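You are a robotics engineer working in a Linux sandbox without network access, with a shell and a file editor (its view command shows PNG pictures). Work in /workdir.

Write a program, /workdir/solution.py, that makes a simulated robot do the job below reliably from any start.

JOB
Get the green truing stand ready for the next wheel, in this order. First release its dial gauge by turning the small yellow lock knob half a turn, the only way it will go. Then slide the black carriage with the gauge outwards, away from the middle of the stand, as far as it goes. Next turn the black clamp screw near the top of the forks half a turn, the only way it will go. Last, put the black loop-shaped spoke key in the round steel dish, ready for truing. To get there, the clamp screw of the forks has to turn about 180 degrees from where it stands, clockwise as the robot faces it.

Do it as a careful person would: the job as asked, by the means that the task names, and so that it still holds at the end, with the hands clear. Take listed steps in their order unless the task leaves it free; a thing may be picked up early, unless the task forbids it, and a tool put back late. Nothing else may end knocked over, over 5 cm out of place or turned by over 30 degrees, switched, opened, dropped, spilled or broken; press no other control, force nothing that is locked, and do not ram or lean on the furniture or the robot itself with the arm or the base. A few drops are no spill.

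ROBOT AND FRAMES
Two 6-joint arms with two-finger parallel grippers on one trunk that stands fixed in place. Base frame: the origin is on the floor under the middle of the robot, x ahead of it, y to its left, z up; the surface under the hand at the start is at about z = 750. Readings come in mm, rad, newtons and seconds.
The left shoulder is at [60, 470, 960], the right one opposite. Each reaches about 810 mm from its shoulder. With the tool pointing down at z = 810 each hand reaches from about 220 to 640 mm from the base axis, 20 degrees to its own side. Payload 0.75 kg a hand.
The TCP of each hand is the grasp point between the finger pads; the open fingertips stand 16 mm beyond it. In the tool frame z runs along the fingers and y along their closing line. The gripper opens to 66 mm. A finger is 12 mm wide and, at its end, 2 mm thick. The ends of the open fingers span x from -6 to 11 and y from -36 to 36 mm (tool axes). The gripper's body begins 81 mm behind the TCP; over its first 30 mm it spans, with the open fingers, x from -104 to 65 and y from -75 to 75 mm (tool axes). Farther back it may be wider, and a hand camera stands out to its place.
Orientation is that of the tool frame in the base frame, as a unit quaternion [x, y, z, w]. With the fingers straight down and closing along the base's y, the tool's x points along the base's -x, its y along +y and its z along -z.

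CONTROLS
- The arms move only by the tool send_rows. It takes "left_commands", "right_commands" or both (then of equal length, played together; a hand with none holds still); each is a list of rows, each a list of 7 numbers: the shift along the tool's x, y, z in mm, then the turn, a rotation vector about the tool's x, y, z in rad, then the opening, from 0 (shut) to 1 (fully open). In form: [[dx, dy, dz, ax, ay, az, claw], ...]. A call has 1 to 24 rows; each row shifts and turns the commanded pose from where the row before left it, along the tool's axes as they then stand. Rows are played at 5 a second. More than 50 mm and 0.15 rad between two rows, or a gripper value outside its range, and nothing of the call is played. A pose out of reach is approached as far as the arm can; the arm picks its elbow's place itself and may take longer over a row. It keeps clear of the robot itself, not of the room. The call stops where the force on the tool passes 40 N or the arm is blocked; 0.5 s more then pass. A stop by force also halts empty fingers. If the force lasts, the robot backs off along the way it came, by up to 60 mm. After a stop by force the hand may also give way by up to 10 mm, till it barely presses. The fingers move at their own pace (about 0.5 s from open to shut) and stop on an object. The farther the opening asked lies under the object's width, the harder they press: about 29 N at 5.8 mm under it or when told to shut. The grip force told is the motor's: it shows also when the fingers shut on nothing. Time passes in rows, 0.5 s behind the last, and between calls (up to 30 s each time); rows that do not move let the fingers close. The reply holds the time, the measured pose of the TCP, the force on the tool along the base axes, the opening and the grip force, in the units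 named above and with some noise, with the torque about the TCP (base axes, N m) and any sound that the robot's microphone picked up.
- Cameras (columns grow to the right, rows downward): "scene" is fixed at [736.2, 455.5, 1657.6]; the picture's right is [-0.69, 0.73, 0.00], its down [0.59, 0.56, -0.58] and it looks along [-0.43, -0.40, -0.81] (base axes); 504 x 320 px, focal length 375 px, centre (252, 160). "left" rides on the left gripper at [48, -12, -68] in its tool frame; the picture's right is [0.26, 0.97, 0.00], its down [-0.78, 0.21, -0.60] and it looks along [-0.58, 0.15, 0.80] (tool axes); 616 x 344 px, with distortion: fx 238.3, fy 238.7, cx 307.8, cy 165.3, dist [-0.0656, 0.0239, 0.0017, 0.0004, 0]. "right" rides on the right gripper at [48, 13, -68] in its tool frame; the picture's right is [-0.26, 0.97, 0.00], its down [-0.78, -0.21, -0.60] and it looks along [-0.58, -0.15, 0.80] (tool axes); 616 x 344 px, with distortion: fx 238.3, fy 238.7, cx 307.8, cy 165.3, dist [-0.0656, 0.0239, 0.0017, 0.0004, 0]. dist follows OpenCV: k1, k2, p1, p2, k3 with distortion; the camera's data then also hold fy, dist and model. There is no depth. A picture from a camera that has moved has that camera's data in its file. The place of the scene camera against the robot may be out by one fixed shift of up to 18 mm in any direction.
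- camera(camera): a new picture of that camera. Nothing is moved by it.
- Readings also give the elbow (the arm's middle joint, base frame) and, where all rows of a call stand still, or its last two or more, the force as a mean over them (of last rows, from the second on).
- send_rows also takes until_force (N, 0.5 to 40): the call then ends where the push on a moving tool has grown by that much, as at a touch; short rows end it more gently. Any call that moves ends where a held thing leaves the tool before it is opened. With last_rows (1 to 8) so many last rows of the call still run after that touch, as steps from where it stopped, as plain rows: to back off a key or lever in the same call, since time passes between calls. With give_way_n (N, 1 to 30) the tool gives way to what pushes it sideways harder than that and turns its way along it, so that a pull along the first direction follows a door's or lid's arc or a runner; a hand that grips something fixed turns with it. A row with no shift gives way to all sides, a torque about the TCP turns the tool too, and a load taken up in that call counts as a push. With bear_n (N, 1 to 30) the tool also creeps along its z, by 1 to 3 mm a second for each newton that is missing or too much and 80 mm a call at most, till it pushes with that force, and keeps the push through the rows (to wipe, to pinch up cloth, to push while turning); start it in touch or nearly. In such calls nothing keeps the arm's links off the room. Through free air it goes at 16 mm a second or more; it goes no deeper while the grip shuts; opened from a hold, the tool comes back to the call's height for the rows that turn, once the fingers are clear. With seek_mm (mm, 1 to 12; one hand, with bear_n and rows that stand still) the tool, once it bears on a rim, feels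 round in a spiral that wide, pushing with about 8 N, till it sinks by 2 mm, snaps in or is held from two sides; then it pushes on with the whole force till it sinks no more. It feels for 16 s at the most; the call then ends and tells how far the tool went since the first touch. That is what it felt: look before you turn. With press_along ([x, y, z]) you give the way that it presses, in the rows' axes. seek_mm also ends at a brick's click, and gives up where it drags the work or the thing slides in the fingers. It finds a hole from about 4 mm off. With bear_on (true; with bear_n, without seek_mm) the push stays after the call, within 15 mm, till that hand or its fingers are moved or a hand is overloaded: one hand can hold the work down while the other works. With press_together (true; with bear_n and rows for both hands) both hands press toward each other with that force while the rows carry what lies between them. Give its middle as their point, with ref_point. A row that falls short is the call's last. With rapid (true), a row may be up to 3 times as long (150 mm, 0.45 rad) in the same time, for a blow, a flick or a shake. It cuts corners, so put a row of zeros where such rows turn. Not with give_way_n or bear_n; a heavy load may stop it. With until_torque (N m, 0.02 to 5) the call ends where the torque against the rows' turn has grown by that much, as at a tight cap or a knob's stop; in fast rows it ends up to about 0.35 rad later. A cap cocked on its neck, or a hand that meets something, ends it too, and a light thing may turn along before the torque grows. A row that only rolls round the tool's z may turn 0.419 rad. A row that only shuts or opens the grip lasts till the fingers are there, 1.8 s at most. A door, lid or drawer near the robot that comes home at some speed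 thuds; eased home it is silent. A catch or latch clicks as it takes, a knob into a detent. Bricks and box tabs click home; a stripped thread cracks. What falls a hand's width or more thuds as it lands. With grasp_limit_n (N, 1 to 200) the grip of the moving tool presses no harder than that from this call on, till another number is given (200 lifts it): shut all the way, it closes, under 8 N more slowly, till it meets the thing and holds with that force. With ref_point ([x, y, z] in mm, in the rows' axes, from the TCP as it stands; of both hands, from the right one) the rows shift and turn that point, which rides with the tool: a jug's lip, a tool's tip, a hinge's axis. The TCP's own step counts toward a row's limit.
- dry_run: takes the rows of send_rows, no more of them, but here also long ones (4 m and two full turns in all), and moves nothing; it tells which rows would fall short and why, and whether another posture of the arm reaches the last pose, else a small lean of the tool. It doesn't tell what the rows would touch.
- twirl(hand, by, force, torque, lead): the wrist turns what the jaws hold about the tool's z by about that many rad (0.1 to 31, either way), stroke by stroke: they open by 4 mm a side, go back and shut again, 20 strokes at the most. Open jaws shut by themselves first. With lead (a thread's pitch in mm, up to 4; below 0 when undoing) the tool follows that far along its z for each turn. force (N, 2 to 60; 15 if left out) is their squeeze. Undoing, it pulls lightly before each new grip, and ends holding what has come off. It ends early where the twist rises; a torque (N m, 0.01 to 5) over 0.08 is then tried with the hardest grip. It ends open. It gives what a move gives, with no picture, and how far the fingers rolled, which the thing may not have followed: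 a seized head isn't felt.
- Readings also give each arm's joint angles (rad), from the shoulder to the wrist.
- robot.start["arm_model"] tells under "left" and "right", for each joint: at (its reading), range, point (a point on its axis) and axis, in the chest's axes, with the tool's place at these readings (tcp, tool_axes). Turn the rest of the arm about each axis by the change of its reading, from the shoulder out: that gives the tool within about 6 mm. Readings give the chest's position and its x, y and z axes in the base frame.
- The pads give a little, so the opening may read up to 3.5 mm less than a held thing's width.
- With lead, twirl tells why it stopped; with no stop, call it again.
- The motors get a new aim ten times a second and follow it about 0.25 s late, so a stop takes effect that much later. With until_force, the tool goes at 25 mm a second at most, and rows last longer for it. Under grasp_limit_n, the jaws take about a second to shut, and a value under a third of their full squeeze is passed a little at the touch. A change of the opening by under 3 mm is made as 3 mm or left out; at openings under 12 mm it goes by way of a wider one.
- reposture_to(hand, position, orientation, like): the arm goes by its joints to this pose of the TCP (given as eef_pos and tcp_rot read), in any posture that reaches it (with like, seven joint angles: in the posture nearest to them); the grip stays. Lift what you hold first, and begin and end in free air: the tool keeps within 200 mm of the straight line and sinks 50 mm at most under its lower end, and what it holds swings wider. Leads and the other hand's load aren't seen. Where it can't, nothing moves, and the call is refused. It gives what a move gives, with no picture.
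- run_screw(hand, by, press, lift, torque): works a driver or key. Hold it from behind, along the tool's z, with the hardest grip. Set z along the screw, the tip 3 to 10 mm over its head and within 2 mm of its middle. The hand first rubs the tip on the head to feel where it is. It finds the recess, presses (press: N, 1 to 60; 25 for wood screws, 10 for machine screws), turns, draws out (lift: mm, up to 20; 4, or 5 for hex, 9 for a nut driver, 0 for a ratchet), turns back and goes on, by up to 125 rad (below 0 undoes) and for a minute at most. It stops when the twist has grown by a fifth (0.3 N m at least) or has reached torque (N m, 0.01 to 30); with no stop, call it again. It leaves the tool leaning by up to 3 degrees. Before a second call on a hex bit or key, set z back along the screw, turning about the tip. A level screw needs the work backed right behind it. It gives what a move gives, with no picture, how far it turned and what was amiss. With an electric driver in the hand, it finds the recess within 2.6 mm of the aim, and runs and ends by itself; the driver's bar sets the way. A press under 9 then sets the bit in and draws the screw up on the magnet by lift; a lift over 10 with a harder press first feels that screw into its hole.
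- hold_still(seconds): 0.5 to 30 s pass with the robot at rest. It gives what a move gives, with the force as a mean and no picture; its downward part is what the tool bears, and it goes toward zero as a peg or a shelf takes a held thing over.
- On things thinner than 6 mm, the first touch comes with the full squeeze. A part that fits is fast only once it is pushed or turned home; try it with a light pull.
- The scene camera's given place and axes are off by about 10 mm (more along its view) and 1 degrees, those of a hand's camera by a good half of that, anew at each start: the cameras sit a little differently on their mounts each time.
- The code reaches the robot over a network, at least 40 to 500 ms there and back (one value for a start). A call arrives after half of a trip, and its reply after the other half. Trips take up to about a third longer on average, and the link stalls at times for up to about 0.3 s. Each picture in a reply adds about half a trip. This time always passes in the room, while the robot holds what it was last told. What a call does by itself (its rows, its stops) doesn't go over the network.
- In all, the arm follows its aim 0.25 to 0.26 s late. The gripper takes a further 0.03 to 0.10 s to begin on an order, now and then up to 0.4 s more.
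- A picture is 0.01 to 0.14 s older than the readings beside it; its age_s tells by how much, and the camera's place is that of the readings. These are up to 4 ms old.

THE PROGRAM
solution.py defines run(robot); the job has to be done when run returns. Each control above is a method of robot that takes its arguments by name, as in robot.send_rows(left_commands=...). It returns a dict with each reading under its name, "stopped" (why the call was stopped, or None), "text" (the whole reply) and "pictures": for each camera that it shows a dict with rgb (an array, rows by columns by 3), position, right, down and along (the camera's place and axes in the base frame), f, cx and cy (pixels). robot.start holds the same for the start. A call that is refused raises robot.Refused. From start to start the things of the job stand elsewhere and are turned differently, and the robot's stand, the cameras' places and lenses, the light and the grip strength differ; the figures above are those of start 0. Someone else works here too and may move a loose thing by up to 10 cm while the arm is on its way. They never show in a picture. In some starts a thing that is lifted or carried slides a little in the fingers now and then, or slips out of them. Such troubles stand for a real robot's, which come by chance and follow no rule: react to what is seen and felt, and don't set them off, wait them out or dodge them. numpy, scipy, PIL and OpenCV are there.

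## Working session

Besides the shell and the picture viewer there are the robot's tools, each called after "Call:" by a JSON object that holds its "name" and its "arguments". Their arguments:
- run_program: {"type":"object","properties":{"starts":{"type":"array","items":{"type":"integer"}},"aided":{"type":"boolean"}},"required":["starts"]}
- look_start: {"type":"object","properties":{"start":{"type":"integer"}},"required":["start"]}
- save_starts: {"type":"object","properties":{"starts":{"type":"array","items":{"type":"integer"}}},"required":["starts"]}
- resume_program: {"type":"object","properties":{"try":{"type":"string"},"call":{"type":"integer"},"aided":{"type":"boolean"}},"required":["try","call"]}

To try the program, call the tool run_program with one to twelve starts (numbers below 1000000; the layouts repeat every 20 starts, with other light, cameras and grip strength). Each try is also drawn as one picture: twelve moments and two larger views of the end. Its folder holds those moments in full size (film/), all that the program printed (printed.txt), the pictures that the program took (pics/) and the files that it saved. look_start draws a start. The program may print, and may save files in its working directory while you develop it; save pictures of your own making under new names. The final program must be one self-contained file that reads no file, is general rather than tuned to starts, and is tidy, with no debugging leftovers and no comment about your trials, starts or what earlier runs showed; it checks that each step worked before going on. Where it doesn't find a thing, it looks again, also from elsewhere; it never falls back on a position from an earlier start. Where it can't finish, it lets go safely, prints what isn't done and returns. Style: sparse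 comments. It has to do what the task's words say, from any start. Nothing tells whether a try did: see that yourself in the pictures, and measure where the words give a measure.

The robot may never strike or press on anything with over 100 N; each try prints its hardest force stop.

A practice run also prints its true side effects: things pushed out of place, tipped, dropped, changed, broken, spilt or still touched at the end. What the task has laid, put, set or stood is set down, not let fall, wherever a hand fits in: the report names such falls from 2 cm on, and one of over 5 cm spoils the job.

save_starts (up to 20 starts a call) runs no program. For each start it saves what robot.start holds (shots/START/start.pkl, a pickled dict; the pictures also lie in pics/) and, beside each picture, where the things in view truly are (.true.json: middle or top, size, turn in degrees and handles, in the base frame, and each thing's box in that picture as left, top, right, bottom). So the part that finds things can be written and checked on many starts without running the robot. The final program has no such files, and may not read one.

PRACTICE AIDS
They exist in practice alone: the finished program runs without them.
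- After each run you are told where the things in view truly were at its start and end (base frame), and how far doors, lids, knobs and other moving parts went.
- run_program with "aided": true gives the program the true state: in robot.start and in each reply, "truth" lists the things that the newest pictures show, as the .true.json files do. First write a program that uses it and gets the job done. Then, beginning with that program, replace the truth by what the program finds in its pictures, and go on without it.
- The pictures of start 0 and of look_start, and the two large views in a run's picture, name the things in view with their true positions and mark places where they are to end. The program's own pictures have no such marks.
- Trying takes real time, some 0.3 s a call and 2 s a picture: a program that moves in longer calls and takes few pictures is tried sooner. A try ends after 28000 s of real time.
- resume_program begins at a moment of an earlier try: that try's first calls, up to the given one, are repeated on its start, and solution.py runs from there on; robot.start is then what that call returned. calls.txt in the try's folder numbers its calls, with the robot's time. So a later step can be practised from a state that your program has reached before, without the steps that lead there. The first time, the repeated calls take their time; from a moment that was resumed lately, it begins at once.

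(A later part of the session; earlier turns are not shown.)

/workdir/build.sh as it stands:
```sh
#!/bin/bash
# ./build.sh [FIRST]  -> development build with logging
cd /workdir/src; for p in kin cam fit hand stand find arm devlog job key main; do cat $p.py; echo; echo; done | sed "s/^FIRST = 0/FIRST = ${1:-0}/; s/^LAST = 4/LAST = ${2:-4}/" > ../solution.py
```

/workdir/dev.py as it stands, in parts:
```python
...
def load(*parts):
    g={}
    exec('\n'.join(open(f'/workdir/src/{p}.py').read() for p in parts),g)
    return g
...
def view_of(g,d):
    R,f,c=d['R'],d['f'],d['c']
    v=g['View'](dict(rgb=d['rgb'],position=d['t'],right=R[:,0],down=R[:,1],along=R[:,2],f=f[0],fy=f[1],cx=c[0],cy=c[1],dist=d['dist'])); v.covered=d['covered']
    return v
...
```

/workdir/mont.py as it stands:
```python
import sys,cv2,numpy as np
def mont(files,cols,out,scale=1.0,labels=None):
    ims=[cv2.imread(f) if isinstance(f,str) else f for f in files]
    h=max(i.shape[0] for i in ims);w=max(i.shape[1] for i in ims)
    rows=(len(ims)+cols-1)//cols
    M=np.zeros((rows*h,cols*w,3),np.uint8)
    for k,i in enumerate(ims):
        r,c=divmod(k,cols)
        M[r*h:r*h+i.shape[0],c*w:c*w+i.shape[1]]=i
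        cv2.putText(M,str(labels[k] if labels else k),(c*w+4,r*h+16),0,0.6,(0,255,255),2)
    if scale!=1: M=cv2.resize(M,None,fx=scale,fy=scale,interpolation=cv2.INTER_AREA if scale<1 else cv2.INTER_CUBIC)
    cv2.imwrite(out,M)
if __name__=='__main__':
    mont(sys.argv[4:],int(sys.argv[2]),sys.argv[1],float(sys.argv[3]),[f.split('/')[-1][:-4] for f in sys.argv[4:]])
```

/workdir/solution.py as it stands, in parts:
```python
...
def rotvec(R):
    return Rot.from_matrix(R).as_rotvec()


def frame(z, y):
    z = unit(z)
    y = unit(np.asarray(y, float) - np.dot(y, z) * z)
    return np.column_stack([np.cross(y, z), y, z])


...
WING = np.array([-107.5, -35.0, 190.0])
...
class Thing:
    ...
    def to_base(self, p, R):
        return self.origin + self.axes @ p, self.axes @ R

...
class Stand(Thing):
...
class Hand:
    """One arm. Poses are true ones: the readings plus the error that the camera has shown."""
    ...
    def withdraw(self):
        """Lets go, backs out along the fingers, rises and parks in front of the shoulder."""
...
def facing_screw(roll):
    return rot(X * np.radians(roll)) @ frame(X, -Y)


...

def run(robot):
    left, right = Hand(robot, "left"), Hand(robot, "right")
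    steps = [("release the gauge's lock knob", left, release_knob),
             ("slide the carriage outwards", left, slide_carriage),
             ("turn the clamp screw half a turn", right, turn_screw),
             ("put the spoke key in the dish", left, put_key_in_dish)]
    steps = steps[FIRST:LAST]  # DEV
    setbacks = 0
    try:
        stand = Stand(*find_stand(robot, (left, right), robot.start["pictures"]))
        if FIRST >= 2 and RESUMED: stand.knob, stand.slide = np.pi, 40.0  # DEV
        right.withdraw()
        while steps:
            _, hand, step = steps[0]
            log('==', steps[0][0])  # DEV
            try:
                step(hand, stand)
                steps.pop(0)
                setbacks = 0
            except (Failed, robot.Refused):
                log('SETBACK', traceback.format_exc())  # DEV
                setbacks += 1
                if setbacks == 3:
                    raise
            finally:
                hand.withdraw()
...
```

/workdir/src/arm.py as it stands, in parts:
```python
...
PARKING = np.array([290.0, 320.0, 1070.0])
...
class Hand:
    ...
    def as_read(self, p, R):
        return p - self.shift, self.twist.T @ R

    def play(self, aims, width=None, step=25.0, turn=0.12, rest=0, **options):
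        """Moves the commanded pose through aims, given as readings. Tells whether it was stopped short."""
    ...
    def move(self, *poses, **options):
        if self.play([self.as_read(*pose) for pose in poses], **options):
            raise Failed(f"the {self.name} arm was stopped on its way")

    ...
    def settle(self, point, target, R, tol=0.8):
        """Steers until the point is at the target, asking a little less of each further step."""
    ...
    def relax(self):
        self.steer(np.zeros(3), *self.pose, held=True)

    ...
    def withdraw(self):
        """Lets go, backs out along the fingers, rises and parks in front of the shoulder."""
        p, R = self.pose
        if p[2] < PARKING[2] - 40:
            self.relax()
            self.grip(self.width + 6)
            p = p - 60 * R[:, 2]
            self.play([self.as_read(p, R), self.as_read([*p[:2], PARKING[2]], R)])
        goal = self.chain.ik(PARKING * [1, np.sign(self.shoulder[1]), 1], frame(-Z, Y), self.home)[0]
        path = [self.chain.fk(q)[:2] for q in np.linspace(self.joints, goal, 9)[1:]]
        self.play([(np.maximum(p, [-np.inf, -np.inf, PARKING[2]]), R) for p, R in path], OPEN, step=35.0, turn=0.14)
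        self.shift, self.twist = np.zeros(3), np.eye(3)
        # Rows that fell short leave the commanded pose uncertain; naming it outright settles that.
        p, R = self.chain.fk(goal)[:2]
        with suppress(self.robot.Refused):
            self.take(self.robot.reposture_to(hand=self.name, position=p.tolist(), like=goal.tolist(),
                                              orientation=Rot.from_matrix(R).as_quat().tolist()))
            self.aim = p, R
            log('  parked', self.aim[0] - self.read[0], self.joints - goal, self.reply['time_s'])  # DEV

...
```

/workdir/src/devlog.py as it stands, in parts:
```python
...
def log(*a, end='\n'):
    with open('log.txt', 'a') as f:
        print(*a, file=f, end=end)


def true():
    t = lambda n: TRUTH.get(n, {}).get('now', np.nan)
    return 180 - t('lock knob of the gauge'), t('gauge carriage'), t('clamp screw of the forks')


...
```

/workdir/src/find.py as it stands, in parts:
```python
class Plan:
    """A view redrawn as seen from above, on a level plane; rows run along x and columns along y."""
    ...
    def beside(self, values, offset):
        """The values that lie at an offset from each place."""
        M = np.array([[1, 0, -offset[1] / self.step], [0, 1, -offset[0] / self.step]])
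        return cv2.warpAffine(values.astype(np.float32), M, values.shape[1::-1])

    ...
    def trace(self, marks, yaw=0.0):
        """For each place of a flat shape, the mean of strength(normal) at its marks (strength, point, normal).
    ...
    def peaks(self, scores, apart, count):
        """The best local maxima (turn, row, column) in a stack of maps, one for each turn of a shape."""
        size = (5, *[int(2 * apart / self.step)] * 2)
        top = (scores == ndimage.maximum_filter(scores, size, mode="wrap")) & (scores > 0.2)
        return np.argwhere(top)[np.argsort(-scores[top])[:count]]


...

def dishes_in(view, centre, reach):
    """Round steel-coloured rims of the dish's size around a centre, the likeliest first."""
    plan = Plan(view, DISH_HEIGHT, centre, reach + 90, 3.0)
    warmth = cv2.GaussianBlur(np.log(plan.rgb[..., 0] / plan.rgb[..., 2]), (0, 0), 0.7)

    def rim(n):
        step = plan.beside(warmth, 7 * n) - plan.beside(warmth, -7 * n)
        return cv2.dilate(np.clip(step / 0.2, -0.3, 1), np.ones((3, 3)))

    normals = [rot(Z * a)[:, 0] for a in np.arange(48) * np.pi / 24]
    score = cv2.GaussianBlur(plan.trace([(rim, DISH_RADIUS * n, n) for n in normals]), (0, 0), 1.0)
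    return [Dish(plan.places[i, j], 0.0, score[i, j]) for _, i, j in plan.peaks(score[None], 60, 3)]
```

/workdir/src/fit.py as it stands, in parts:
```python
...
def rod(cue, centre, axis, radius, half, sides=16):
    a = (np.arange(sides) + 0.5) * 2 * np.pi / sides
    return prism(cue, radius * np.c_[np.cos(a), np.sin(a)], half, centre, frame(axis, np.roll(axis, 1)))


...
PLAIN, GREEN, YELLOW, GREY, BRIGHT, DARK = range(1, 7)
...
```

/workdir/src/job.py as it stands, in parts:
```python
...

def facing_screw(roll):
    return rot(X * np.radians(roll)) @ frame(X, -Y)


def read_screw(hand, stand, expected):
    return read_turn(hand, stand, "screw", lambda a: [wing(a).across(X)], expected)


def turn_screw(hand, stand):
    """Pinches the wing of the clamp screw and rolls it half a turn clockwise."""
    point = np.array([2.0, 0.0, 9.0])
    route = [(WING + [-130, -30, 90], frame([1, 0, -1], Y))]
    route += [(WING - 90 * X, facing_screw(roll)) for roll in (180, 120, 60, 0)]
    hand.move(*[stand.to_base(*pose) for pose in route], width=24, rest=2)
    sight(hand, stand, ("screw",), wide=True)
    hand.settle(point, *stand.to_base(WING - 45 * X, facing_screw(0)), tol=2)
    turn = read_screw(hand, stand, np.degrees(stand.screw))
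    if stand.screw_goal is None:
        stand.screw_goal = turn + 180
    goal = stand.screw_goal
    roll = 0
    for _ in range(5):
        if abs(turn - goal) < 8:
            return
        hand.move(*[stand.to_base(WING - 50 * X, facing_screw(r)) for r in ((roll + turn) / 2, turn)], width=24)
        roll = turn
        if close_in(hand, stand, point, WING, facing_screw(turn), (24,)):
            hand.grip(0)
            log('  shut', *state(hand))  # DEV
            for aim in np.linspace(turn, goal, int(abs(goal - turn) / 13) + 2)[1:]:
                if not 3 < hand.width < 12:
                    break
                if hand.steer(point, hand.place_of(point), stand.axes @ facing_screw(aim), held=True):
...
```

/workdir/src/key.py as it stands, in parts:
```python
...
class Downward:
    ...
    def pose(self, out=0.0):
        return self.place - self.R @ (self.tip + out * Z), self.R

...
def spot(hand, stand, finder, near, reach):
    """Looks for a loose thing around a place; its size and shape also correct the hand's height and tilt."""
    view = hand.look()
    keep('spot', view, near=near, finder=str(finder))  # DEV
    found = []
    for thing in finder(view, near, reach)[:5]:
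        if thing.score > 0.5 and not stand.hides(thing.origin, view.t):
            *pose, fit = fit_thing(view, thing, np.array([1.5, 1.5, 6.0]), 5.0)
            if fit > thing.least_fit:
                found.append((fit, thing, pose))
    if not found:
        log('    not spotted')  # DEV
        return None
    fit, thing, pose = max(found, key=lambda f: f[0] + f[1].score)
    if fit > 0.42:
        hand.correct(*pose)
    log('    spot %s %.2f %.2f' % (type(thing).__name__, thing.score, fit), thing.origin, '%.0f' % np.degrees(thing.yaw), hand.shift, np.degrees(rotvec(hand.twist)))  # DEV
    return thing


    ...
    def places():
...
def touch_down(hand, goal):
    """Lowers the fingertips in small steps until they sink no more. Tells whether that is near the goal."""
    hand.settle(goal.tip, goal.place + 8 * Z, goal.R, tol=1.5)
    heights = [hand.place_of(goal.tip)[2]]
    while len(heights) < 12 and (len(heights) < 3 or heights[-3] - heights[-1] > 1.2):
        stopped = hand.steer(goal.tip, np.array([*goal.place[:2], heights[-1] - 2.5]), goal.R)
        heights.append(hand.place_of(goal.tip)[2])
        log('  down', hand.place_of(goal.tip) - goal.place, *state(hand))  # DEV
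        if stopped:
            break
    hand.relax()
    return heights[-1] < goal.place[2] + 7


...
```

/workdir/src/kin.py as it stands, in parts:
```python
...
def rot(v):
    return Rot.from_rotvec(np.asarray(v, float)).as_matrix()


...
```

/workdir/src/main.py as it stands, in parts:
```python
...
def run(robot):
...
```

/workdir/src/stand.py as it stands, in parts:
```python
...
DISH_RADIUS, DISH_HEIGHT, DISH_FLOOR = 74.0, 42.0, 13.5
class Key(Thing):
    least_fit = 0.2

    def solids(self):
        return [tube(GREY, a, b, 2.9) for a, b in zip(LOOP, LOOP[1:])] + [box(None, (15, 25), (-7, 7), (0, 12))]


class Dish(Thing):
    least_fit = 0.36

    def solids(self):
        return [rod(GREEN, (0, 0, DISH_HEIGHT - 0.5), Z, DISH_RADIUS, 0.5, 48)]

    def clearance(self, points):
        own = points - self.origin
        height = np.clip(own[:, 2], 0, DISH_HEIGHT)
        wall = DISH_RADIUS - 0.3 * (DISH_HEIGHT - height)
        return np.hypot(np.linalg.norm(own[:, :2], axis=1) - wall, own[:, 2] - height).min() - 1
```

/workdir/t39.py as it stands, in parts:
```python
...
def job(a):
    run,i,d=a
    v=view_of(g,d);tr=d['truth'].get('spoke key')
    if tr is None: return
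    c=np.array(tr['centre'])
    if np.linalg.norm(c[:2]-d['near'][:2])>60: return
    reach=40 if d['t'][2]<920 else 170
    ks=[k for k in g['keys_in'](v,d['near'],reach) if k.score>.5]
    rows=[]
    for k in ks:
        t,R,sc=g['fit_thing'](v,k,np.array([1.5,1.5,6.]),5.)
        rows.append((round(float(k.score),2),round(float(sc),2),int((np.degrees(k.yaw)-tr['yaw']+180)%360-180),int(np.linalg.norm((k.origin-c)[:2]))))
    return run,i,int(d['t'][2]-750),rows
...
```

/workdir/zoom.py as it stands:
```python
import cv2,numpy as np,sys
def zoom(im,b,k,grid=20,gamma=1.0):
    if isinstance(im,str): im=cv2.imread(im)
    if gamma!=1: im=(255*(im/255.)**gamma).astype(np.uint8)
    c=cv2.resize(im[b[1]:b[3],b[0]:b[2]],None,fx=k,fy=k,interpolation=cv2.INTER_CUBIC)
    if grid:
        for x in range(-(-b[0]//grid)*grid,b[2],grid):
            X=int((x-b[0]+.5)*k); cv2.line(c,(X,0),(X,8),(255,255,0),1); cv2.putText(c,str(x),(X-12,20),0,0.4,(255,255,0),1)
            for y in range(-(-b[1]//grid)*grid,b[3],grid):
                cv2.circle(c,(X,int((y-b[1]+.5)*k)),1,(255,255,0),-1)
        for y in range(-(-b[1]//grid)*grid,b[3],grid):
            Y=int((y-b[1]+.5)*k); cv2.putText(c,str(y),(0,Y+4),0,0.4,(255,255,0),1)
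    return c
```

View /workdir/v/a.png

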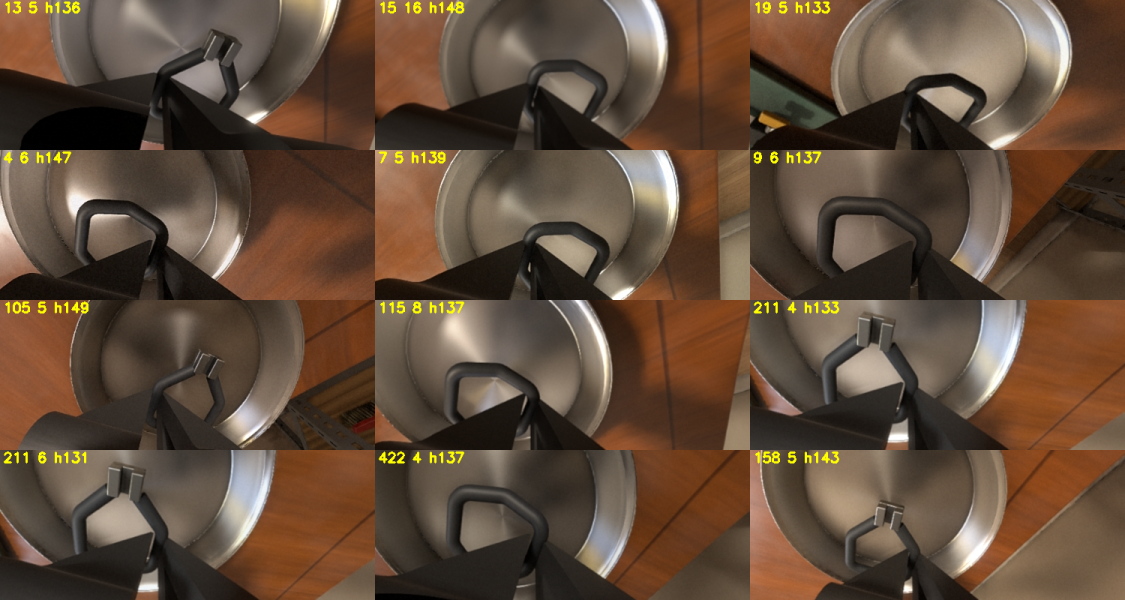

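```bash
cd /workdir && cat > t42.py <<'E'
from dev import *
g=load('kin','cam','fit','hand','stand','find')
g['log']=lambda *a,**k:None
globals().update({k:g[k] for k in 'Plan Dish rod rot Z DISH_HEIGHT DISH_RADIUS DISH_FLOOR PLAIN GREEN'.split()})
def dishes(view,centre,reach,mix):
    plan=Plan(view,DISH_HEIGHT,centre,reach+90,3.0)
    logs=cv2.GaussianBlur(np.log(plan.rgb),(0,0),0.7)
    def rim(n):
        step=plan.beside(logs,7*n)-plan.beside(logs,-7*n)
        warm=np.clip((step[...,0]-step[...,2])/0.2,-0.3,1)
        if mix==0: return cv2.dilate(warm,np.ones((3,3)))
        t=np.array([-n[1],n[0]])
        ac=np.linalg.norm(plan.beside(logs,3*n)-plan.beside(logs,-3*n),axis=-1)
        al=np.linalg.norm(plan.beside(logs,3*t)-plan.beside(logs,-3*t),axis=-1)
        edge=np.clip((ac-1.5*al)/0.15,0,1)
        return cv2.dilate((1-mix)*np.maximum(warm,0)+mix*edge,np.ones((3,3)))
    normals=[rot(Z*a)[:,0] for a in np.arange(48)*np.pi/24]
    score=cv2.GaussianBlur(plan.trace([(rim,DISH_RADIUS*n,n) for n in normals]),(0,0),1.0)
    return [Dish(plan.places[i,j],0.0,score[i,j]) for _,i,j in plan.peaks(score[None],30,3)]
A=pickle.load(open('dishviews.pkl','rb'))
def job(a):
    (run,i,d),mix,cue,sig=a
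    v=view_of(g,d);c=np.array(d['truth']['steel parts dish']['centre'])
    Dish.solids=lambda s:[rod(cue,(0,0,DISH_HEIGHT-.5),Z,DISH_RADIUS,.5,48)]
    rows=[]
    for k in dishes(v,d['near'],130,mix):
        e0=np.linalg.norm((k.origin-c)[:2]);t,R,sc=g['fit_thing'](v,k,np.array([1.5,1.5,6.]),sig)
        rows.append((round(float(k.score),2),round(float(sc),2),int(e0),int(np.linalg.norm((k.origin-c)[:2])),int(t[2]-v.t[2])))
    return run[4:],i,int(d['t'][2]-750),int(np.linalg.norm((c-d['near'])[:2])),rows
if __name__=='__main__':
    from multiprocessing import Pool
    for cfg in eval(sys.argv[1]):
        res=[r for r in Pool(2).map(job,[(a,*cfg) for a in A])]
        pos=[r for r in res if r[3]<110]
        good=np.array([max([x for x in r[4] if x[3]<17],key=lambda x:x[1],default=(0,0,0,0,0)) for r in pos])
        bad=np.array([x for r in res for x in r[4] if x[3]>=17])
        print(cfg,len(pos),'good T',np.sort(good[:,0])[:6],'F',np.sort(good[:,1])[:8],'| bad T',np.sort(bad[:,0])[-4:],'F',np.sort(bad[:,1])[-5:],'sum',np.sort(good[:,:2].sum(1))[:5],np.sort(bad[:,:2].sum(1))[-4:])
        if len(sys.argv)>2:
            for r,x in zip(pos,good):
                if x[1]<float(sys.argv[2]): print(r)
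E
OMP_NUM_THREADS=1 python t42.py "[(0,2,5.),(0,1,8.),(.5,1,8.),(.5,2,8.),(1,1,8.)]"
```

```text
(0, 2, 5.0) 67 good T [0.   0.   0.   0.   0.   0.43] F [0.   0.   0.   0.   0.   0.1  0.4  0.47] | bad T [0.67 0.69 0.7  0.71] F [0.25 0.26 0.29 0.33 0.38] sum [0. 0. 0. 0. 0.] [0.81 0.86 0.88 0.94]
(0, 1, 8.0) 67 good T [0.   0.   0.43 0.49 0.5  0.5 ] F [0.   0.   0.36 0.41 0.43 0.56 0.56 0.58] | bad T [0.62 0.63 0.64 0.7 ] F [0.34 0.37 0.37 0.37 0.42] sum [0.   0.   1.07 1.08 1.12] [0.89 0.89 0.92 0.96]
(0.5, 1, 8.0) 67 good T [0.46 0.49 0.5  0.5  0.51 0.54] F [0.56 0.58 0.59 0.59 0.6  0.62 0.63 0.63] | bad T [0.57 0.57 0.58 0.67] F [0.35 0.37 0.37 0.38 0.43] sum [1.19 1.2  1.21 1.22 1.23] [0.88 0.92 0.92 0.94]
(0.5, 2, 8.0) 67 good T [0.46 0.49 0.5  0.5  0.51 0.54] F [0.47 0.47 0.47 0.5  0.51 0.54 0.55 0.6 ] | bad T [0.57 0.57 0.58 0.67] F [0.31 0.31 0.32 0.37 0.38] sum [1.08 1.13 1.15 1.22 1.23] [0.85 0.85 0.88 0.93]
(1, 1, 8.0) 67 good T [0.   0.5  0.51 0.52 0.54 0.55] F [0.   0.35 0.56 0.57 0.58 0.59 0.59 0.6 ] | bad T [0.65 0.67 0.68 0.74] F [0.34 0.35 0.35 0.36 0.36] sum [0.   0.86 1.18 1.2  1.22] [0.96 1.   1.   1.  ]
```

```bash
cd /workdir && python - <<'E'
s=open('src/find.py').read()
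a=s.index("def dishes_in")
s=s[:a]+'''def dishes_in(view, centre, reach):
    """Round steel-coloured rims of the dish's size around a centre, the likeliest first."""
    plan = Plan(view, DISH_HEIGHT, centre, reach + 90, 3.0)
    colours = cv2.GaussianBlur(np.log(plan.rgb), (0, 0), 0.7)

    def change(offset):
        return plan.beside(colours, offset) - plan.beside(colours, -offset)

    def rim(n):
        redder = change(7 * n) @ [1, 0, -1]
        across, along = (np.linalg.norm(change(3 * way), axis=-1) for way in (n, [-n[1], n[0]] * np.ones(2)))
        strength = (np.clip(redder / 0.2, 0, 1) + np.clip((across - 1.5 * along) / 0.15, 0, 1)) / 2
        return cv2.dilate(strength, np.ones((3, 3)))

    normals = [rot(Z * a)[:, 0] for a in np.arange(48) * np.pi / 24]
    score = cv2.GaussianBlur(plan.trace([(rim, DISH_RADIUS * n, n) for n in normals]), (0, 0), 1.0)
    return [Dish(plan.places[i, j], 0.0, score[i, j]) for _, i, j in plan.peaks(score[None], 30, 3)]
'''.replace("[-n[1], n[0]] * np.ones(2)","n[::-1] * [-1, 1]")
open('src/find.py','w').write(s)
s=open('src/stand.py').read()
s=s.replace("least_fit = 0.36","least_fit = 0.48").replace("rod(GREEN, (0, 0, DISH_HEIGHT","rod(PLAIN, (0, 0, DISH_HEIGHT")
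open('src/stand.py','w').write(s)
s=open('src/key.py').read()
s=s.replace("if thing.score > 0.5 and not stand.hides","if thing.score > thing.least_score and not stand.hides").replace("np.array([1.5, 1.5, 6.0]), 5.0)","np.array([1.5, 1.5, 6.0]), 7.0)")
open('src/key.py','w').write(s)
s=open('src/stand.py').read()
s=s.replace("least_fit = 0.48","least_score, least_fit = 0.4, 0.48").replace("least_fit = 0.2\n","least_score, least_fit = 0.5, 0.2\n")
open('src/stand.py','w').write(s)
E
cat > t43.py <<'E'
from dev import *
g=load('kin','cam','fit','hand','stand','find')
rk=[];rd=[];P={}
for s in sorted(int(s) for s in os.listdir('shots')):
    d=pickle.load(open(f'shots/{s}/start.pkl','rb'))
    th={t['name']:t for t in json.load(open(f'shots/{s}/pics/000_scene.true.json'))['things']}
    P.setdefault(tuple(th['truing stand']['centre'][:2]),set()).add(s%20)
    v=g['View'](d['pictures']['scene'])
    for f,n,out in((g['keys_in'],'spoke key',rk),(g['dishes_in'],'steel parts dish',rd)):
        ks=f(v,np.array([420,200,750.]),280)
        out.append(next((i for i,k in enumerate(ks) if np.linalg.norm((k.origin-th[n]['centre'])[:2])<45 and k.score>.3),-1))
print(rk);print(rd);print(P)
E
python t43.py; sed -i 's/np.array(\[1.5,1.5,6.\]),5.)/np.array([1.5,1.5,6.]),7.)/; s/^g\[.loops_in.\]=loops_in//' t39.py; OMP_NUM_THREADS=1 python t39.py
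```

```text
[0, 0, 0, 0, 0, 0, 0, 0, 0, 0, 0, 0, 0, 0, 0, -1, 0, 0, 0, 0, 0, 0, 0, 0, 0, -1, 0, -1, 0, 0, 0, 0, 0, 0, 0, 2, 0, 0, 0, 0, 0, 0, 0, 0, 0, 0]
[0, 0, 0, -1, 0, 0, 0, 0, 0, 0, 0, 0, 0, 0, 0, 0, 0, 0, 0, 0, 0, 0, 0, 0, 0, -1, 0, 0, 0, 0, 0, 0, 0, 0, 0, 0, 1, 0, 0, 0, 0, 0, 0, 0, 0, 0]
{(500.0, -65.0): {0, 1, 2, 3, 7, 8, 15}, (500.0, -115.0): {9, 4}, (500.0, -165.0): {11, 12, 5}, (450.0, -65.0): {16, 6}, (550.0, -15.0): {10}, (550.0, -65.0): {17, 13}, (550.0, -115.0): {18, 19, 14}}
76
('015_start13', 9, 221) -0.52 [(0.52, 0.0, -87, 18)]
('015_start13', 10, 225) -0.51 [(0.5, 0.01, -87, 18), (0.5, 0.01, 160, 11)]
('015_start13', 12, 244) -0.57 [(0.55, 0.02, 24, 9), (0.52, 0.03, -95, 15)]
('015_start9', 10, 229) 0.09 [(0.61, 0.28, -2, 4), (0.59, 0.21, -113, 10), (0.54, 0.18, 140, 8), (0.5, 0.18, 111, 6)]
```

```bash
cd /workdir && ./build.sh && python - <<'E'
s=open('solution.py').read()
s=s[:s.index("def run(robot):")]+'''def run(robot):
    hand = Hand(robot, "right")
    hand.withdraw()
    def dry(poses):
        rows, (p, R) = [], hand.aim
        for p1, R1 in poses:
            rows.append([*(R.T @ (p1 - p)), *rotvec(R.T @ R1), 0.4]); p, R = p1, R1
        t = robot.dry_run(right_commands=np.array(rows).tolist())["text"]
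        return t
    first = True
    for c in ((450, -65), (500, -65), (500, -165), (550, -15)):
        stand = Stand(np.array([*c, 0.]), 0.0)
        for out, yaw in ((105, 0), (60, 0), (45, 0), (25, 0), (105, 15), (105, 30), (60, 15)):
            Q = rot(Z * np.radians(yaw))
            route = [(WING + [-130, -30, 90], frame([1, 0, -1], Y))] + [(WING - out * Q[:, 0], Q @ facing_screw(r)) for r in (180, 135, 90, 45, 0)]
            t = dry([stand.to_base(*p) for p in route])
            log(c, out, yaw, t[:330].replace("the arm would meet the robot's body", "BODY"))
'''
open('solution.py','w').write(s)
E
```

```text
(no output)
```

Call:
{"name": "run_program", "arguments": {"starts": [6], "aided": true}}

```text
start 6: the program ran to its end; ended at 8 s after 30 calls; force stops 0; side effects: none; picture: runs/021_start6/film.png
truly, at the start (base frame, mm): lock knob of the gauge middle [381.0, 58.0, 781.0], turned to 180.0 degrees (shut 0.0, open 180.0); gauge carriage middle [381.0, 23.0, 837.0], slid to 0.0 (shut 0.0, open 40.0); clamp screw of the forks middle [345.0, -100.0, 940.0], turned to 0.0 degrees (shut 0.0, open 1080.0); spoke key middle [289.0, 266.0, 754.0], turned -51.0 degrees; steel parts dish middle [464.0, 238.0, 771.0], turned 115.0 degrees; moving fork middle [387.0, -100.0, 954.0], slid to 0.0 (shut 0.0, open 7.0); gauge needle middle [381.0, 32.0, 867.0], turned to -0.0 degrees (shut -5.0, open 600.0); gauge plunger middle [433.0, 21.0, 863.0], slid to -0.0 (shut 0.0, open 8.0); truing stand middle [450.0, -65.0, 879.0], turned -180.0 degrees
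truly, at the end (base frame, mm): lock knob of the gauge middle [381.0, 58.0, 781.0], turned to 180.0 degrees (shut 0.0, open 180.0); gauge carriage middle [381.0, 23.0, 837.0], slid to 0.0 (shut 0.0, open 40.0); clamp screw of the forks middle [345.0, -100.0, 940.0], turned to 0.0 degrees (shut 0.0, open 1080.0); spoke key middle [289.0, 266.0, 754.0], turned -51.0 degrees; steel parts dish middle [464.0, 238.0, 771.0], turned 115.0 degrees; moving fork middle [387.0, -100.0, 954.0], slid to 0.0 (shut 0.0, open 7.0); gauge needle middle [381.0, 32.0, 867.0], turned to -0.0 degrees (shut -5.0, open 600.0); gauge plunger middle [433.0, 21.0, 863.0], slid to -0.0 (shut 0.0, open 8.0); spoke 2 anticlockwise of the valve hole middle [577.0, -517.0, 862.0], turned to -0.0 degrees (shut 0.0, open 25.0); truing stand middle [450.0, -65.0, 879.0], turned -180.0 degrees; spoke 28 anticlockwise of the valve hole middle [603.0, -460.0, 846.0], turned to -0.0 degrees (shut 0.0, open 25.0); spoke 4 anticlockwise of the valve hole middle [578.0, -532.0, 867.0], turned to -0.0 degrees (shut 0.0, open 25.0); spoke 1 anticlockwise of the valve hole middle [583.0, -481.0, 825.0], turned to -0.0 degrees (shut 0.0, open 25.0); spoke 27 anticlockwise of the valve hole middle [593.0, -468.0, 822.0], turned to -0.0 degrees (shut 0.0, open 25.0); spoke 26 anticlockwise of the valve hole middle [614.0, -452.0, 838.0], turned to -0.0 degrees (shut 0.0, open 25.0); spoke 3 anticlockwise of the valve hole middle [571.0, -542.0, 842.0], turned to -0.0 degrees (shut 0.0, open 25.0)
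truly, parts that move: lock knob of the gauge turns from 0 (shut) to 180 (open) degrees: 180 at the start, 180 to 180 on the way, 180 at the end; gauge carriage slides from 0 (shut) to 40 (open) mm: 0 at the start, 0 to 0 on the way, 0 at the end; clamp screw of the forks turns from 0 (shut) to 1080 (open) degrees: 0 at the start, 0 to 0 on the way, 0 at the end; moving fork slides from 0 (shut) to 7 (open) mm: 0 at the start, 0 to 0 on the way, 0 at the end; gauge needle turns from -5 (shut) to 600 (open) degrees: -0 at the start, -0 to -0 on the way, -0 at the end; gauge plunger slides from 0 (shut) to 8 (open) mm: -0 at the start, -0 to -0 on the way, -0 at the end; spoke 2 anticlockwise of the valve hole turns from 0 (shut) to 25 (open) degrees: -0 at the start, -0 to -0 on the way, -0 at the end; spoke 28 anticlockwise of the valve hole turns from 0 (shut) to 25 (open) degrees: -0 at the start, -0 to -0 on the way, -0 at the end
```

```bash
cd /workdir && cut -c1-300 runs/021_start6/log.txt
```

```text
mount 0.80 [2.  0.2 2. ]
  parked [-2.1 -0.5  3.2] [-0.  0.  0. -0.  0. -0. -0.] 5.0
(450, -65) 105 0 right hand would fall short: row 6 (row 6: BODY; short by 0.0 mm and 0.611 rad; no clear posture reaches the last pose from here; it does with the tool turned by [0.0, 0.192, -0.192] rad about the base axes)
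(450, -65) 60 0 right hand would fall short: row 6 (row 6: BODY; short by 0.0 mm and 0.611 rad; no clear posture reaches the last pose from here; it does with the tool turned by [0.0, 0.192, -0.192] rad about the base axes)
(450, -65) 45 0 right hand would fall short: row 6 (row 6: BODY; short by 0.0 mm and 0.489 rad; no clear posture reaches the last pose from here; it does with the tool turned by [0.0, -0.192, 0.192] rad about the base axes)
(450, -65) 25 0 every row is in reach
(450, -65) 105 15 right hand would fall short: row 6 (row 6: BODY; short by 0.0 mm and 0.611 rad; no clear posture reaches the last pose from here; it does with the tool turned by [-0.052, 0.175, -0.192] rad about the base axes)
(450, -65) 105 30 right hand would fall short: row 6 (row 6: BODY; short by 0.0 mm and 0.611 rad; no clear posture reaches the last pose from here; it does with the tool turned by [-0.087, 0.157, -0.192] rad about the base axes)
(450, -65) 60 15 right hand would fall short: row 6 (row 6: BODY; short by 0.0 mm and 0.611 rad; no clear posture reaches the last pose from here; it does with the tool turned by [-0.052, 0.175, -0.192] rad about the base axes)
(500, -65) 105 0 right hand would fall short: row 6 (row 6: BODY; short by 0.0 mm and 0.611 rad; no clear posture reaches the last pose from here; it does with the tool turned by [0.0, 0.192, -0.192] rad about the base axes)
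(500, -65) 60 0 every row is in reach
(500, -65) 45 0 every row is in reach
(500, -65) 25 0 every row is in reach
(500, -65) 105 15 right hand would fall short: row 6 (row 6: BODY; short by 0.0 mm and 0.611 rad; no clear posture reaches the last pose from here; it does with the tool turned by [0.052, -0.175, 0.192] rad about the base axes)
(500, -65) 105 30 every row is in reach
(500, -65) 60 15 every row is in reach
(500, -165) 105 0 right hand would fall short: row 6 (row 6: BODY; short by 0.0 mm and 0.611 rad; no clear posture reaches the last pose from here; it does with the tool turned by [0.0, 0.192, -0.192] rad about the base axes)
(500, -165) 60 0 every row is in reach
(500, -165) 45 0 every row is in reach
(500, -165) 25 0 every row is in reach
(500, -165) 105 15 right hand would fall short: row 6 (row 6: BODY; short by 0.0 mm and 0.611 rad; no clear posture reaches the last pose from here; it does with the tool turned by [0.052, -0.175, 0.192] rad about the base axes)
(500, -165) 105 30 right hand would fall short: row 2 (row 2: joint 6 at its end (1 is at the shoulder); short by 6.0 mm and 0.052 rad; another posture of the arm reaches the last pose)
(500, -165) 60 15 every row is in reach
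(550, -15) 105 0 every row is in reach
(550, -15) 60 0 every row is in reach
(550, -15) 45 0 every row is in reach
(550, -15) 25 0 every row is in reach
(550, -15) 105 15 every row is in reach
(550, -15) 105 30 every row is in reach
(550, -15) 60 15 every row is in reach
```

```bash
cd /workdir && python - <<'E'
s=open('solution.py').read()
s=s[:s.index("    first = True")]+'''    for c in ((450, -65), (500, -65), (500, -165), (550, -15), (550, -115)):
        stand = Stand(np.array([*c, 0.]), 0.0)
        for T in (12, 18, 24):
            def face(r):
                return rot(X * np.radians(r)) @ rot(Y * np.radians(T * np.clip(1.3 - r / 90, 0, 1))) @ frame(X, -Y)
            res = []
            for out in (130, 105, 70, 30, -20):
                route = [(WING + [-130, -30, 90], frame([1, 0, -1], Y))] + [(WING - out * face(r)[:, 2], face(r)) for r in (180, 150, 120, 90, 60, 30, 0, -10, 0, 30, 60, 90, 120, 150, 190)]
                t = dry([stand.to_base(*p) for p in route])
                res.append('ok' if 'every' in t else t[29:].replace("the arm would meet the robot's body", "BODY")[:34])
            log(c, T, res)
'''
open('solution.py','w').write(s)
E
```

```text
(no output)
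```

Call:
{"name": "run_program", "arguments": {"starts": [18], "aided": true}}

```text
start 18: the program ran to its end; ended at 10 s after 77 calls; force stops 0; side effects: none; picture: runs/022_start18/film.png
truly, at the start (base frame, mm): lock knob of the gauge middle [481.0, 8.0, 781.0], turned to 180.0 degrees (shut 0.0, open 180.0); gauge carriage middle [481.0, -27.0, 837.0], slid to 0.0 (shut 0.0, open 40.0); clamp screw of the forks middle [445.0, -150.0, 940.0], turned to 0.0 degrees (shut 0.0, open 1080.0); spoke key middle [294.0, 78.0, 754.0], turned -154.0 degrees; steel parts dish middle [601.0, 258.0, 771.0], turned -26.0 degrees; moving fork middle [487.0, -150.0, 954.0], slid to 0.0 (shut 0.0, open 7.0); gauge plunger middle [533.0, -29.0, 863.0], slid to -0.0 (shut 0.0, open 8.0); truing stand middle [550.0, -115.0, 879.0], turned -180.0 degrees
truly, at the end (base frame, mm): lock knob of the gauge middle [481.0, 8.0, 781.0], turned to 180.0 degrees (shut 0.0, open 180.0); gauge carriage middle [481.0, -27.0, 837.0], slid to 0.0 (shut 0.0, open 40.0); clamp screw of the forks middle [445.0, -150.0, 940.0], turned to 0.0 degrees (shut 0.0, open 1080.0); spoke key middle [294.0, 78.0, 754.0], turned -154.0 degrees; steel parts dish middle [601.0, 258.0, 771.0], turned -26.0 degrees; moving fork middle [487.0, -150.0, 954.0], slid to 0.0 (shut 0.0, open 7.0); truing stand middle [550.0, -115.0, 879.0], turned -180.0 degrees
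truly, parts that move: lock knob of the gauge turns from 0 (shut) to 180 (open) degrees: 180 at the start, 180 to 180 on the way, 180 at the end; gauge carriage slides from 0 (shut) to 40 (open) mm: 0 at the start, 0 to 0 on the way, 0 at the end; clamp screw of the forks turns from 0 (shut) to 1080 (open) degrees: 0 at the start, 0 to 0 on the way, 0 at the end; moving fork slides from 0 (shut) to 7 (open) mm: 0 at the start, 0 to 0 on the way, 0 at the end; gauge plunger slides from 0 (shut) to 8 (open) mm: -0 at the start, -0 to -0 on the way, -0 at the end
```

```bash
cd /workdir && cut -c1-250 runs/022_start18/log.txt
```

```text
mount 0.77 [  3.9   9.4 -11.6]
  parked [-0.7 -0.7  2. ] [ 0.  0.  0. -0. -0.  0.  0.] 3.4
(450, -65) 12 ['ok', 'ok', 'ok', 'ok', 'ok']
(450, -65) 18 ['ok', 'ok', 'ok', 'ok', 'ok']
(450, -65) 24 ['ok', 'ok', 'ok', 'ok', 'ok']
(500, -65) 12 ['ok', 'ok', 'ok', 'ok', 'ok']
(500, -65) 18 ['ok', 'ok', 'ok', 'ok', 'ok']
(500, -65) 24 ['ok', 'ok', 'ok', 'ok', 'ok']
(500, -165) 12 ['ok', 'ok', 'ok', 'ok', 'ok']
(500, -165) 18 ['ok', 'ok', 'ok', 'ok', 'ok']
(500, -165) 24 ['ok', 'ok', 'ok', 'ok', 'ok']
(550, -15) 12 ['ok', 'ok', 'ok', 'ok', 'ok']
(550, -15) 18 ['ok', 'ok', 'ok', 'ok', 'ok']
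(550, -15) 24 ['ok', 'ok', 'ok', 'ok', 'ok']
(550, -115) 12 ['ok', 'ok', 'ok', 'ok', 'ok']
(550, -115) 18 ['ok', 'ok', 'ok', 'ok', 'ok']
(550, -115) 24 ['ok', 'ok', 'ok', 'ok', 'ok']
```

```bash
cd /workdir && for s in 43 51 54 65; do echo "## $s"; grep -B3 -A1 STOP runs/020_start$s/log.txt | cut -c1-130; done; for s in 43 48 51 54 62 65; do echo "## $s"; grep -E "^  (knob|slide|screw) " runs/020_start$s/log.txt | awk '{printf "%s:%s%s%s ", substr($1,1,2),$2,$3,($1=="knob"?$5 $6:"")} END{print ""}' | sed 's/\[\([-0-9.]*\)[^ ]* /[\1] /g'; grep -c "NOT in" runs/020_start$s/log.txt; grep -oE "sight [0-9.]+" runs/020_start$s/log.txt | sort | head -3 | tr '\n' ' '; echo; done
```

```text
## 43
  down [-2.8  0.5 -0.7] lag [0 1 0] F [ 2 -4  6] 8 w 24.0
  down [-2.8  1.2 -2. ] lag [ 1  1 -4] F [-4  3 19] 20 w 23.1
  down [-1.8  0.7 -2.2] lag [ 4  0 -6] F [-14   6  32] 36 w 21.8
left STOP stopped in row 2 (left hand): the force on the tool passed its limit at 40 N (the readings are from after the stop); the
  down [-2.3  0.7 -1.9] lag [0 0 0] F [-1 -1  8] 8 w 22.4
## 51
    spot Key 0.70 0.46 [331.2  73.1 750. ] 136 [-2.   0.1 -4.9] [ 0.1  1.5 -0. ]
  down [-3.1  3.  -2. ] lag [ 3 -4  5] F [-4  5  5] 8 w 23.9
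  down [-2.7  2.3 -2.8] lag [ 5 -4 -3] F [-13  17  21] 30 w 23.7
left STOP stopped in row 2 (left hand): the force on the tool passed its limit at 40 N (the readings are from after the stop); the
  down [-2.7  2.3 -2.7] lag [0 0 0] F [0 0 3] 3 w 23.7
--
  down [1.2 0.3 0. ] lag [-1  2 -9] F [-7  6  7] 11 w 4.8
  down [ 1.1 -0.1 -0.2] lag [ -3   1 -11] F [-8  8  8] 13 w 4.8
  release lag [0 0 0] F [ 9 -4  3] 10 w 4.8
left STOP None ['row 13 (row 13: the arm is stretched; short by 24.0 mm and 0.0 rad)'] [-12.5   9.3  -4.4]
  parked [-1.5  0.8  2.9] [ 0.  0.  0. -0. -0. -0. -0.] 391.5
## 54
  down [0.3 0.2 4.2] lag [0 1 1] F [ 3 -2  6] 8 w 24.3
  down [-1.4  1.8 -2. ] lag [-1  1  0] F [ 3  0 12] 13 w 24.3
  down [-1.   1.8 -2.2] lag [ 1 -3 -4] F [-11  13  27] 32 w 23.7
left STOP stopped in row 2 (left hand): the force on the tool passed its limit at 40 N (the readings are from after the stop); the
  down [-1.   1.8 -2.1] lag [0 0 0] F [ 1 -1  5] 5 w 23.7
--
  down [ 1.4 -0.1 -1. ] lag [-1  3 -4] F [12 -3  6] 14 w 4.8
  down [ 1.4 -0.  -1. ] lag [-3  3 -7] F [16 -5  9] 19 w 4.8
  release lag [-1  1 -3] F [-6  2  3] 7 w 4.8
left STOP None ['row 13 (row 13: the arm is stretched; short by 10.0 mm and 0.0 rad)'] [-13.3   2.9  -4.8]
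  parked [-0.5 -0.5  7.7] [-0.  0.  0.  0.  0. -0. -0.] 380.0
## 65
## 43
kn:-0.4(0.41)[0.0.] kn:39.0(0.52)[38.90.] kn:112.6(0.44)[110.40.] kn:121.9(0.50)[122.7-0.] kn:145.5(0.51)[145.80.3] kn:168.8(0.51)[169.40.6] kn:179.8(0.56)[180.0.6] sl:1.1(0.57) sl:39.9(0.65) sc:1.0(0.48) sc:181.5(0.52) 
0
sight 0.58 sight 0.58 sight 0.60 
## 48
kn:0.2(0.38)[0.0.] kn:39.9(0.49)[39.8-0.] kn:112.3(0.51)[110.4-0.] kn:122.0(0.49)[123.10.] kn:145.8(0.50)[146.2-0.] kn:169.3(0.52)[169.8-0.] kn:179.5(0.54)[180.-0.] sl:0.4(0.57) sl:39.9(0.60) sc:1.8(0.54) sc:180.5(0.54) 
0
sight 0.56 sight 0.61 sight 0.66 
## 51
kn:-0.6(0.31)[0.0.] kn:39.2(0.41)[40.40.] kn:112.8(0.47)[110.60.] kn:121.0(0.45)[122.70.] kn:146.5(0.47)[146.70.6] kn:170.3(0.49)[171.41.] kn:180.4(0.43)[180.0.1] sl:0.5(0.55) sl:40.0(0.52) sc:0.5(0.45) sc:180.9(0.47) 
0
sight 0.56 sight 0.60 sight 0.60 
## 54
kn:0.2(0.36)[0.0.] kn:38.6(0.47)[39.80.] kn:112.3(0.52)[110.8-0.] kn:122.1(0.51)[122.80.] kn:143.9(0.50)[144.5-0.] kn:166.1(0.48)[167.-0.] kn:179.6(0.52)[180.-0.] sl:0.4(0.58) sl:39.6(0.58) sc:1.6(0.52) sc:182.7(0.54) 
0
sight 0.57 sight 0.66 sight 0.67 
## 62
kn:0.0(0.39)[0.0.] kn:39.9(0.46)[40.0.] kn:113.0(0.49)[110.60.] kn:133.0(0.48)[133.2-0.] kn:148.4(0.49)[148.5-0.] kn:172.4(0.49)[172.8-0.] kn:179.8(0.51)[180.-0.] sl:0.5(0.57) sl:40.1(0.59) 
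0
sight 0.59 sight 0.67 sight 0.69 
## 65
kn:-0.1(0.39)[0.0.] kn:39.0(0.49)[39.80.] kn:112.4(0.38)[110.0.6] kn:121.9(0.49)[122.4-0.] kn:147.6(0.39)[147.63.5] kn:148.4(0.43)[148.62.3] kn:160.6(0.43)[161.43.6] kn:179.9(0.54)[180.6.2] sl:6.4(0.53) sl:39.4(0.70) sc:2.0(0.51) sc:182.0(0.52) 
0
sight 0.52 sight 0.53 sight 0.53 
```

```bash
cd /workdir && python - <<'E'
s=open('src/job.py').read()
s=s.replace('''def facing_screw(roll):
    return rot(X * np.radians(roll)) @ frame(X, -Y)
''','''def facing_screw(roll):
    """The tool along the screw; while its camera is on top it points a little down, to clear the forearm."""
    dip = 15 * np.clip(1.3 - roll / 90, 0, 1)
    return rot(X * np.radians(roll)) @ rot(Y * np.radians(dip)) @ frame(X, -Y)


def before_screw(stand, out, roll):
    R = facing_screw(roll)
    return stand.to_base(WING - out * R[:, 2], R)
''')
s=s.replace('''    route = [(WING + [-130, -30, 90], frame([1, 0, -1], Y))]
    route += [(WING - 90 * X, facing_screw(roll)) for roll in (180, 120, 60, 0)]
    hand.move(*[stand.to_base(*pose) for pose in route], width=24, rest=2)
''','''    hand.move(stand.to_base(WING + [-130, -30, 90], frame([1, 0, -1], Y)),
              *[before_screw(stand, 90, roll) for roll in (180, 120, 60, 0)], width=24, rest=2)
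''')
s=s.replace("hand.settle(point, *stand.to_base(WING - 45 * X, facing_screw(0)), tol=2)","hand.settle(point, *before_screw(stand, 45, 0), tol=2)")
s=s.replace("hand.move(*[stand.to_base(WING - 50 * X, facing_screw(r)) for r in ((roll + turn) / 2, turn)], width=24)","hand.move(*[before_screw(stand, 50, r) for r in np.linspace(roll, turn, 4)[1:]], width=24)")
open('src/job.py','w').write(s)
s=open('src/arm.py').read()
s=s.replace('''            p = p - 60 * R[:, 2]
            self.play([self.as_read(p, R), self.as_read([*p[:2], PARKING[2]], R)])
''','''            self.play([self.as_read(p - 60 * R[:, 2], R)])
            self.play([self.as_read([*self.pose[0][:2], PARKING[2]], R)])
''')
open('src/arm.py','w').write(s)
s=open('src/key.py').read()
s=s.replace('''        if stopped:
            break
    hand.relax()''','''        if stopped or (hand.force[2] > 17 and heights[-2] - heights[-1] < 1.5):
            break
    hand.relax()''')
open('src/key.py','w').write(s)
E
sed -n '/knob 121/,/knob 179/p' runs/020_start65/log.txt | grep -v sight | cut -c1-110
```

```text
  knob 121.9 (0.49) true [122.4  -0.    0. ]
stroke 76 -58 -34
  in [-1.3  0.2 -1.4] lag [ 1 -1  2] F [-4 10  3] 11 w 28.1
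  shut lag [ 0 -1  1] F [-2 11  3] 12 w 23.9
  roll -52.5 lag [ 5 -5 18] F [-2 -2 -7] 8 w 23.9
  roll -46.5 lag [ 4 -5 18] F [ 1 -3 -8] 8 w 23.9
  roll -40.4 lag [ 1 -2  7] F [-1  5 -2] 5 w 23.9
  roll -34.2 lag [ 2 -1  6] F [-3  7 -3] 8 w 23.9
  knob 147.6 (0.39) true [147.6   3.5   0. ]
stroke 76 -58 -34
  in [-0.2 -0.3  0.5] lag [-2  1 -3] F [ 3 -4  1] 5 w 30.0
  shut lag [-1  1 -2] F [ 4 -7  0] 8 w 24.3
  roll -52.5 lag [ 5 -5 18] F [-4  2 -5] 7 w 24.3
  roll -46.6 lag [ 4 -5 18] F [ 1 -4 -8] 9 w 24.3
  roll -40.4 lag [ 1 -1  7] F [-1  2 -3] 4 w 23.9
  roll -34.7 lag [ 1 -2  7] F [-3  7 -3] 8 w 23.9
  knob 148.4 (0.43) true [148.6   2.3   0. ]
stroke 76 -58 -34
  in [0.2 0.2 0.6] lag [ 1 -1  0] F [-6 11  3] 13 w 30.0
  shut lag [ 1 -1  1] F [-4  0  3] 5 w 24.3
  roll -52.5 lag [ 5 -5 18] F [-2 -1 -8] 8 w 24.3
  roll -46.5 lag [ 4 -4 18] F [ 1 -4 -9] 10 w 24.3
  roll -40.4 lag [ 1 -2  6] F [-2  5 -2] 6 w 24.3
  roll -34.1 lag [ 2 -2  6] F [-7 14 -2] 16 w 24.3
  knob 160.6 (0.43) true [161.4   3.6   0. ]
stroke 51 -19 4
  in [0.4 0.8 0. ] lag [ 0  0 -6] F [-8  8  8] 14 w 31.2
  shut lag [ 0  0 -6] F [-5  8  9] 13 w 24.3
  roll -15.1 lag [ 3  2 -4] F [-10   8   4] 13 w 23.9
  roll -8.9 lag [ 4  2 -4] F [-11  10   2] 15 w 23.9
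  roll -3.0 lag [ 4  2 -3] F [-12  11   3] 17 w 23.9
  roll 2.5 lag [ 4  1 -3] F [-13  11   2] 17 w 23.9
  knob 179.9 (0.54) true [180.    6.2   0. ]
```

```bash
cd /workdir && ./build.sh
```

```text
(no output)
```

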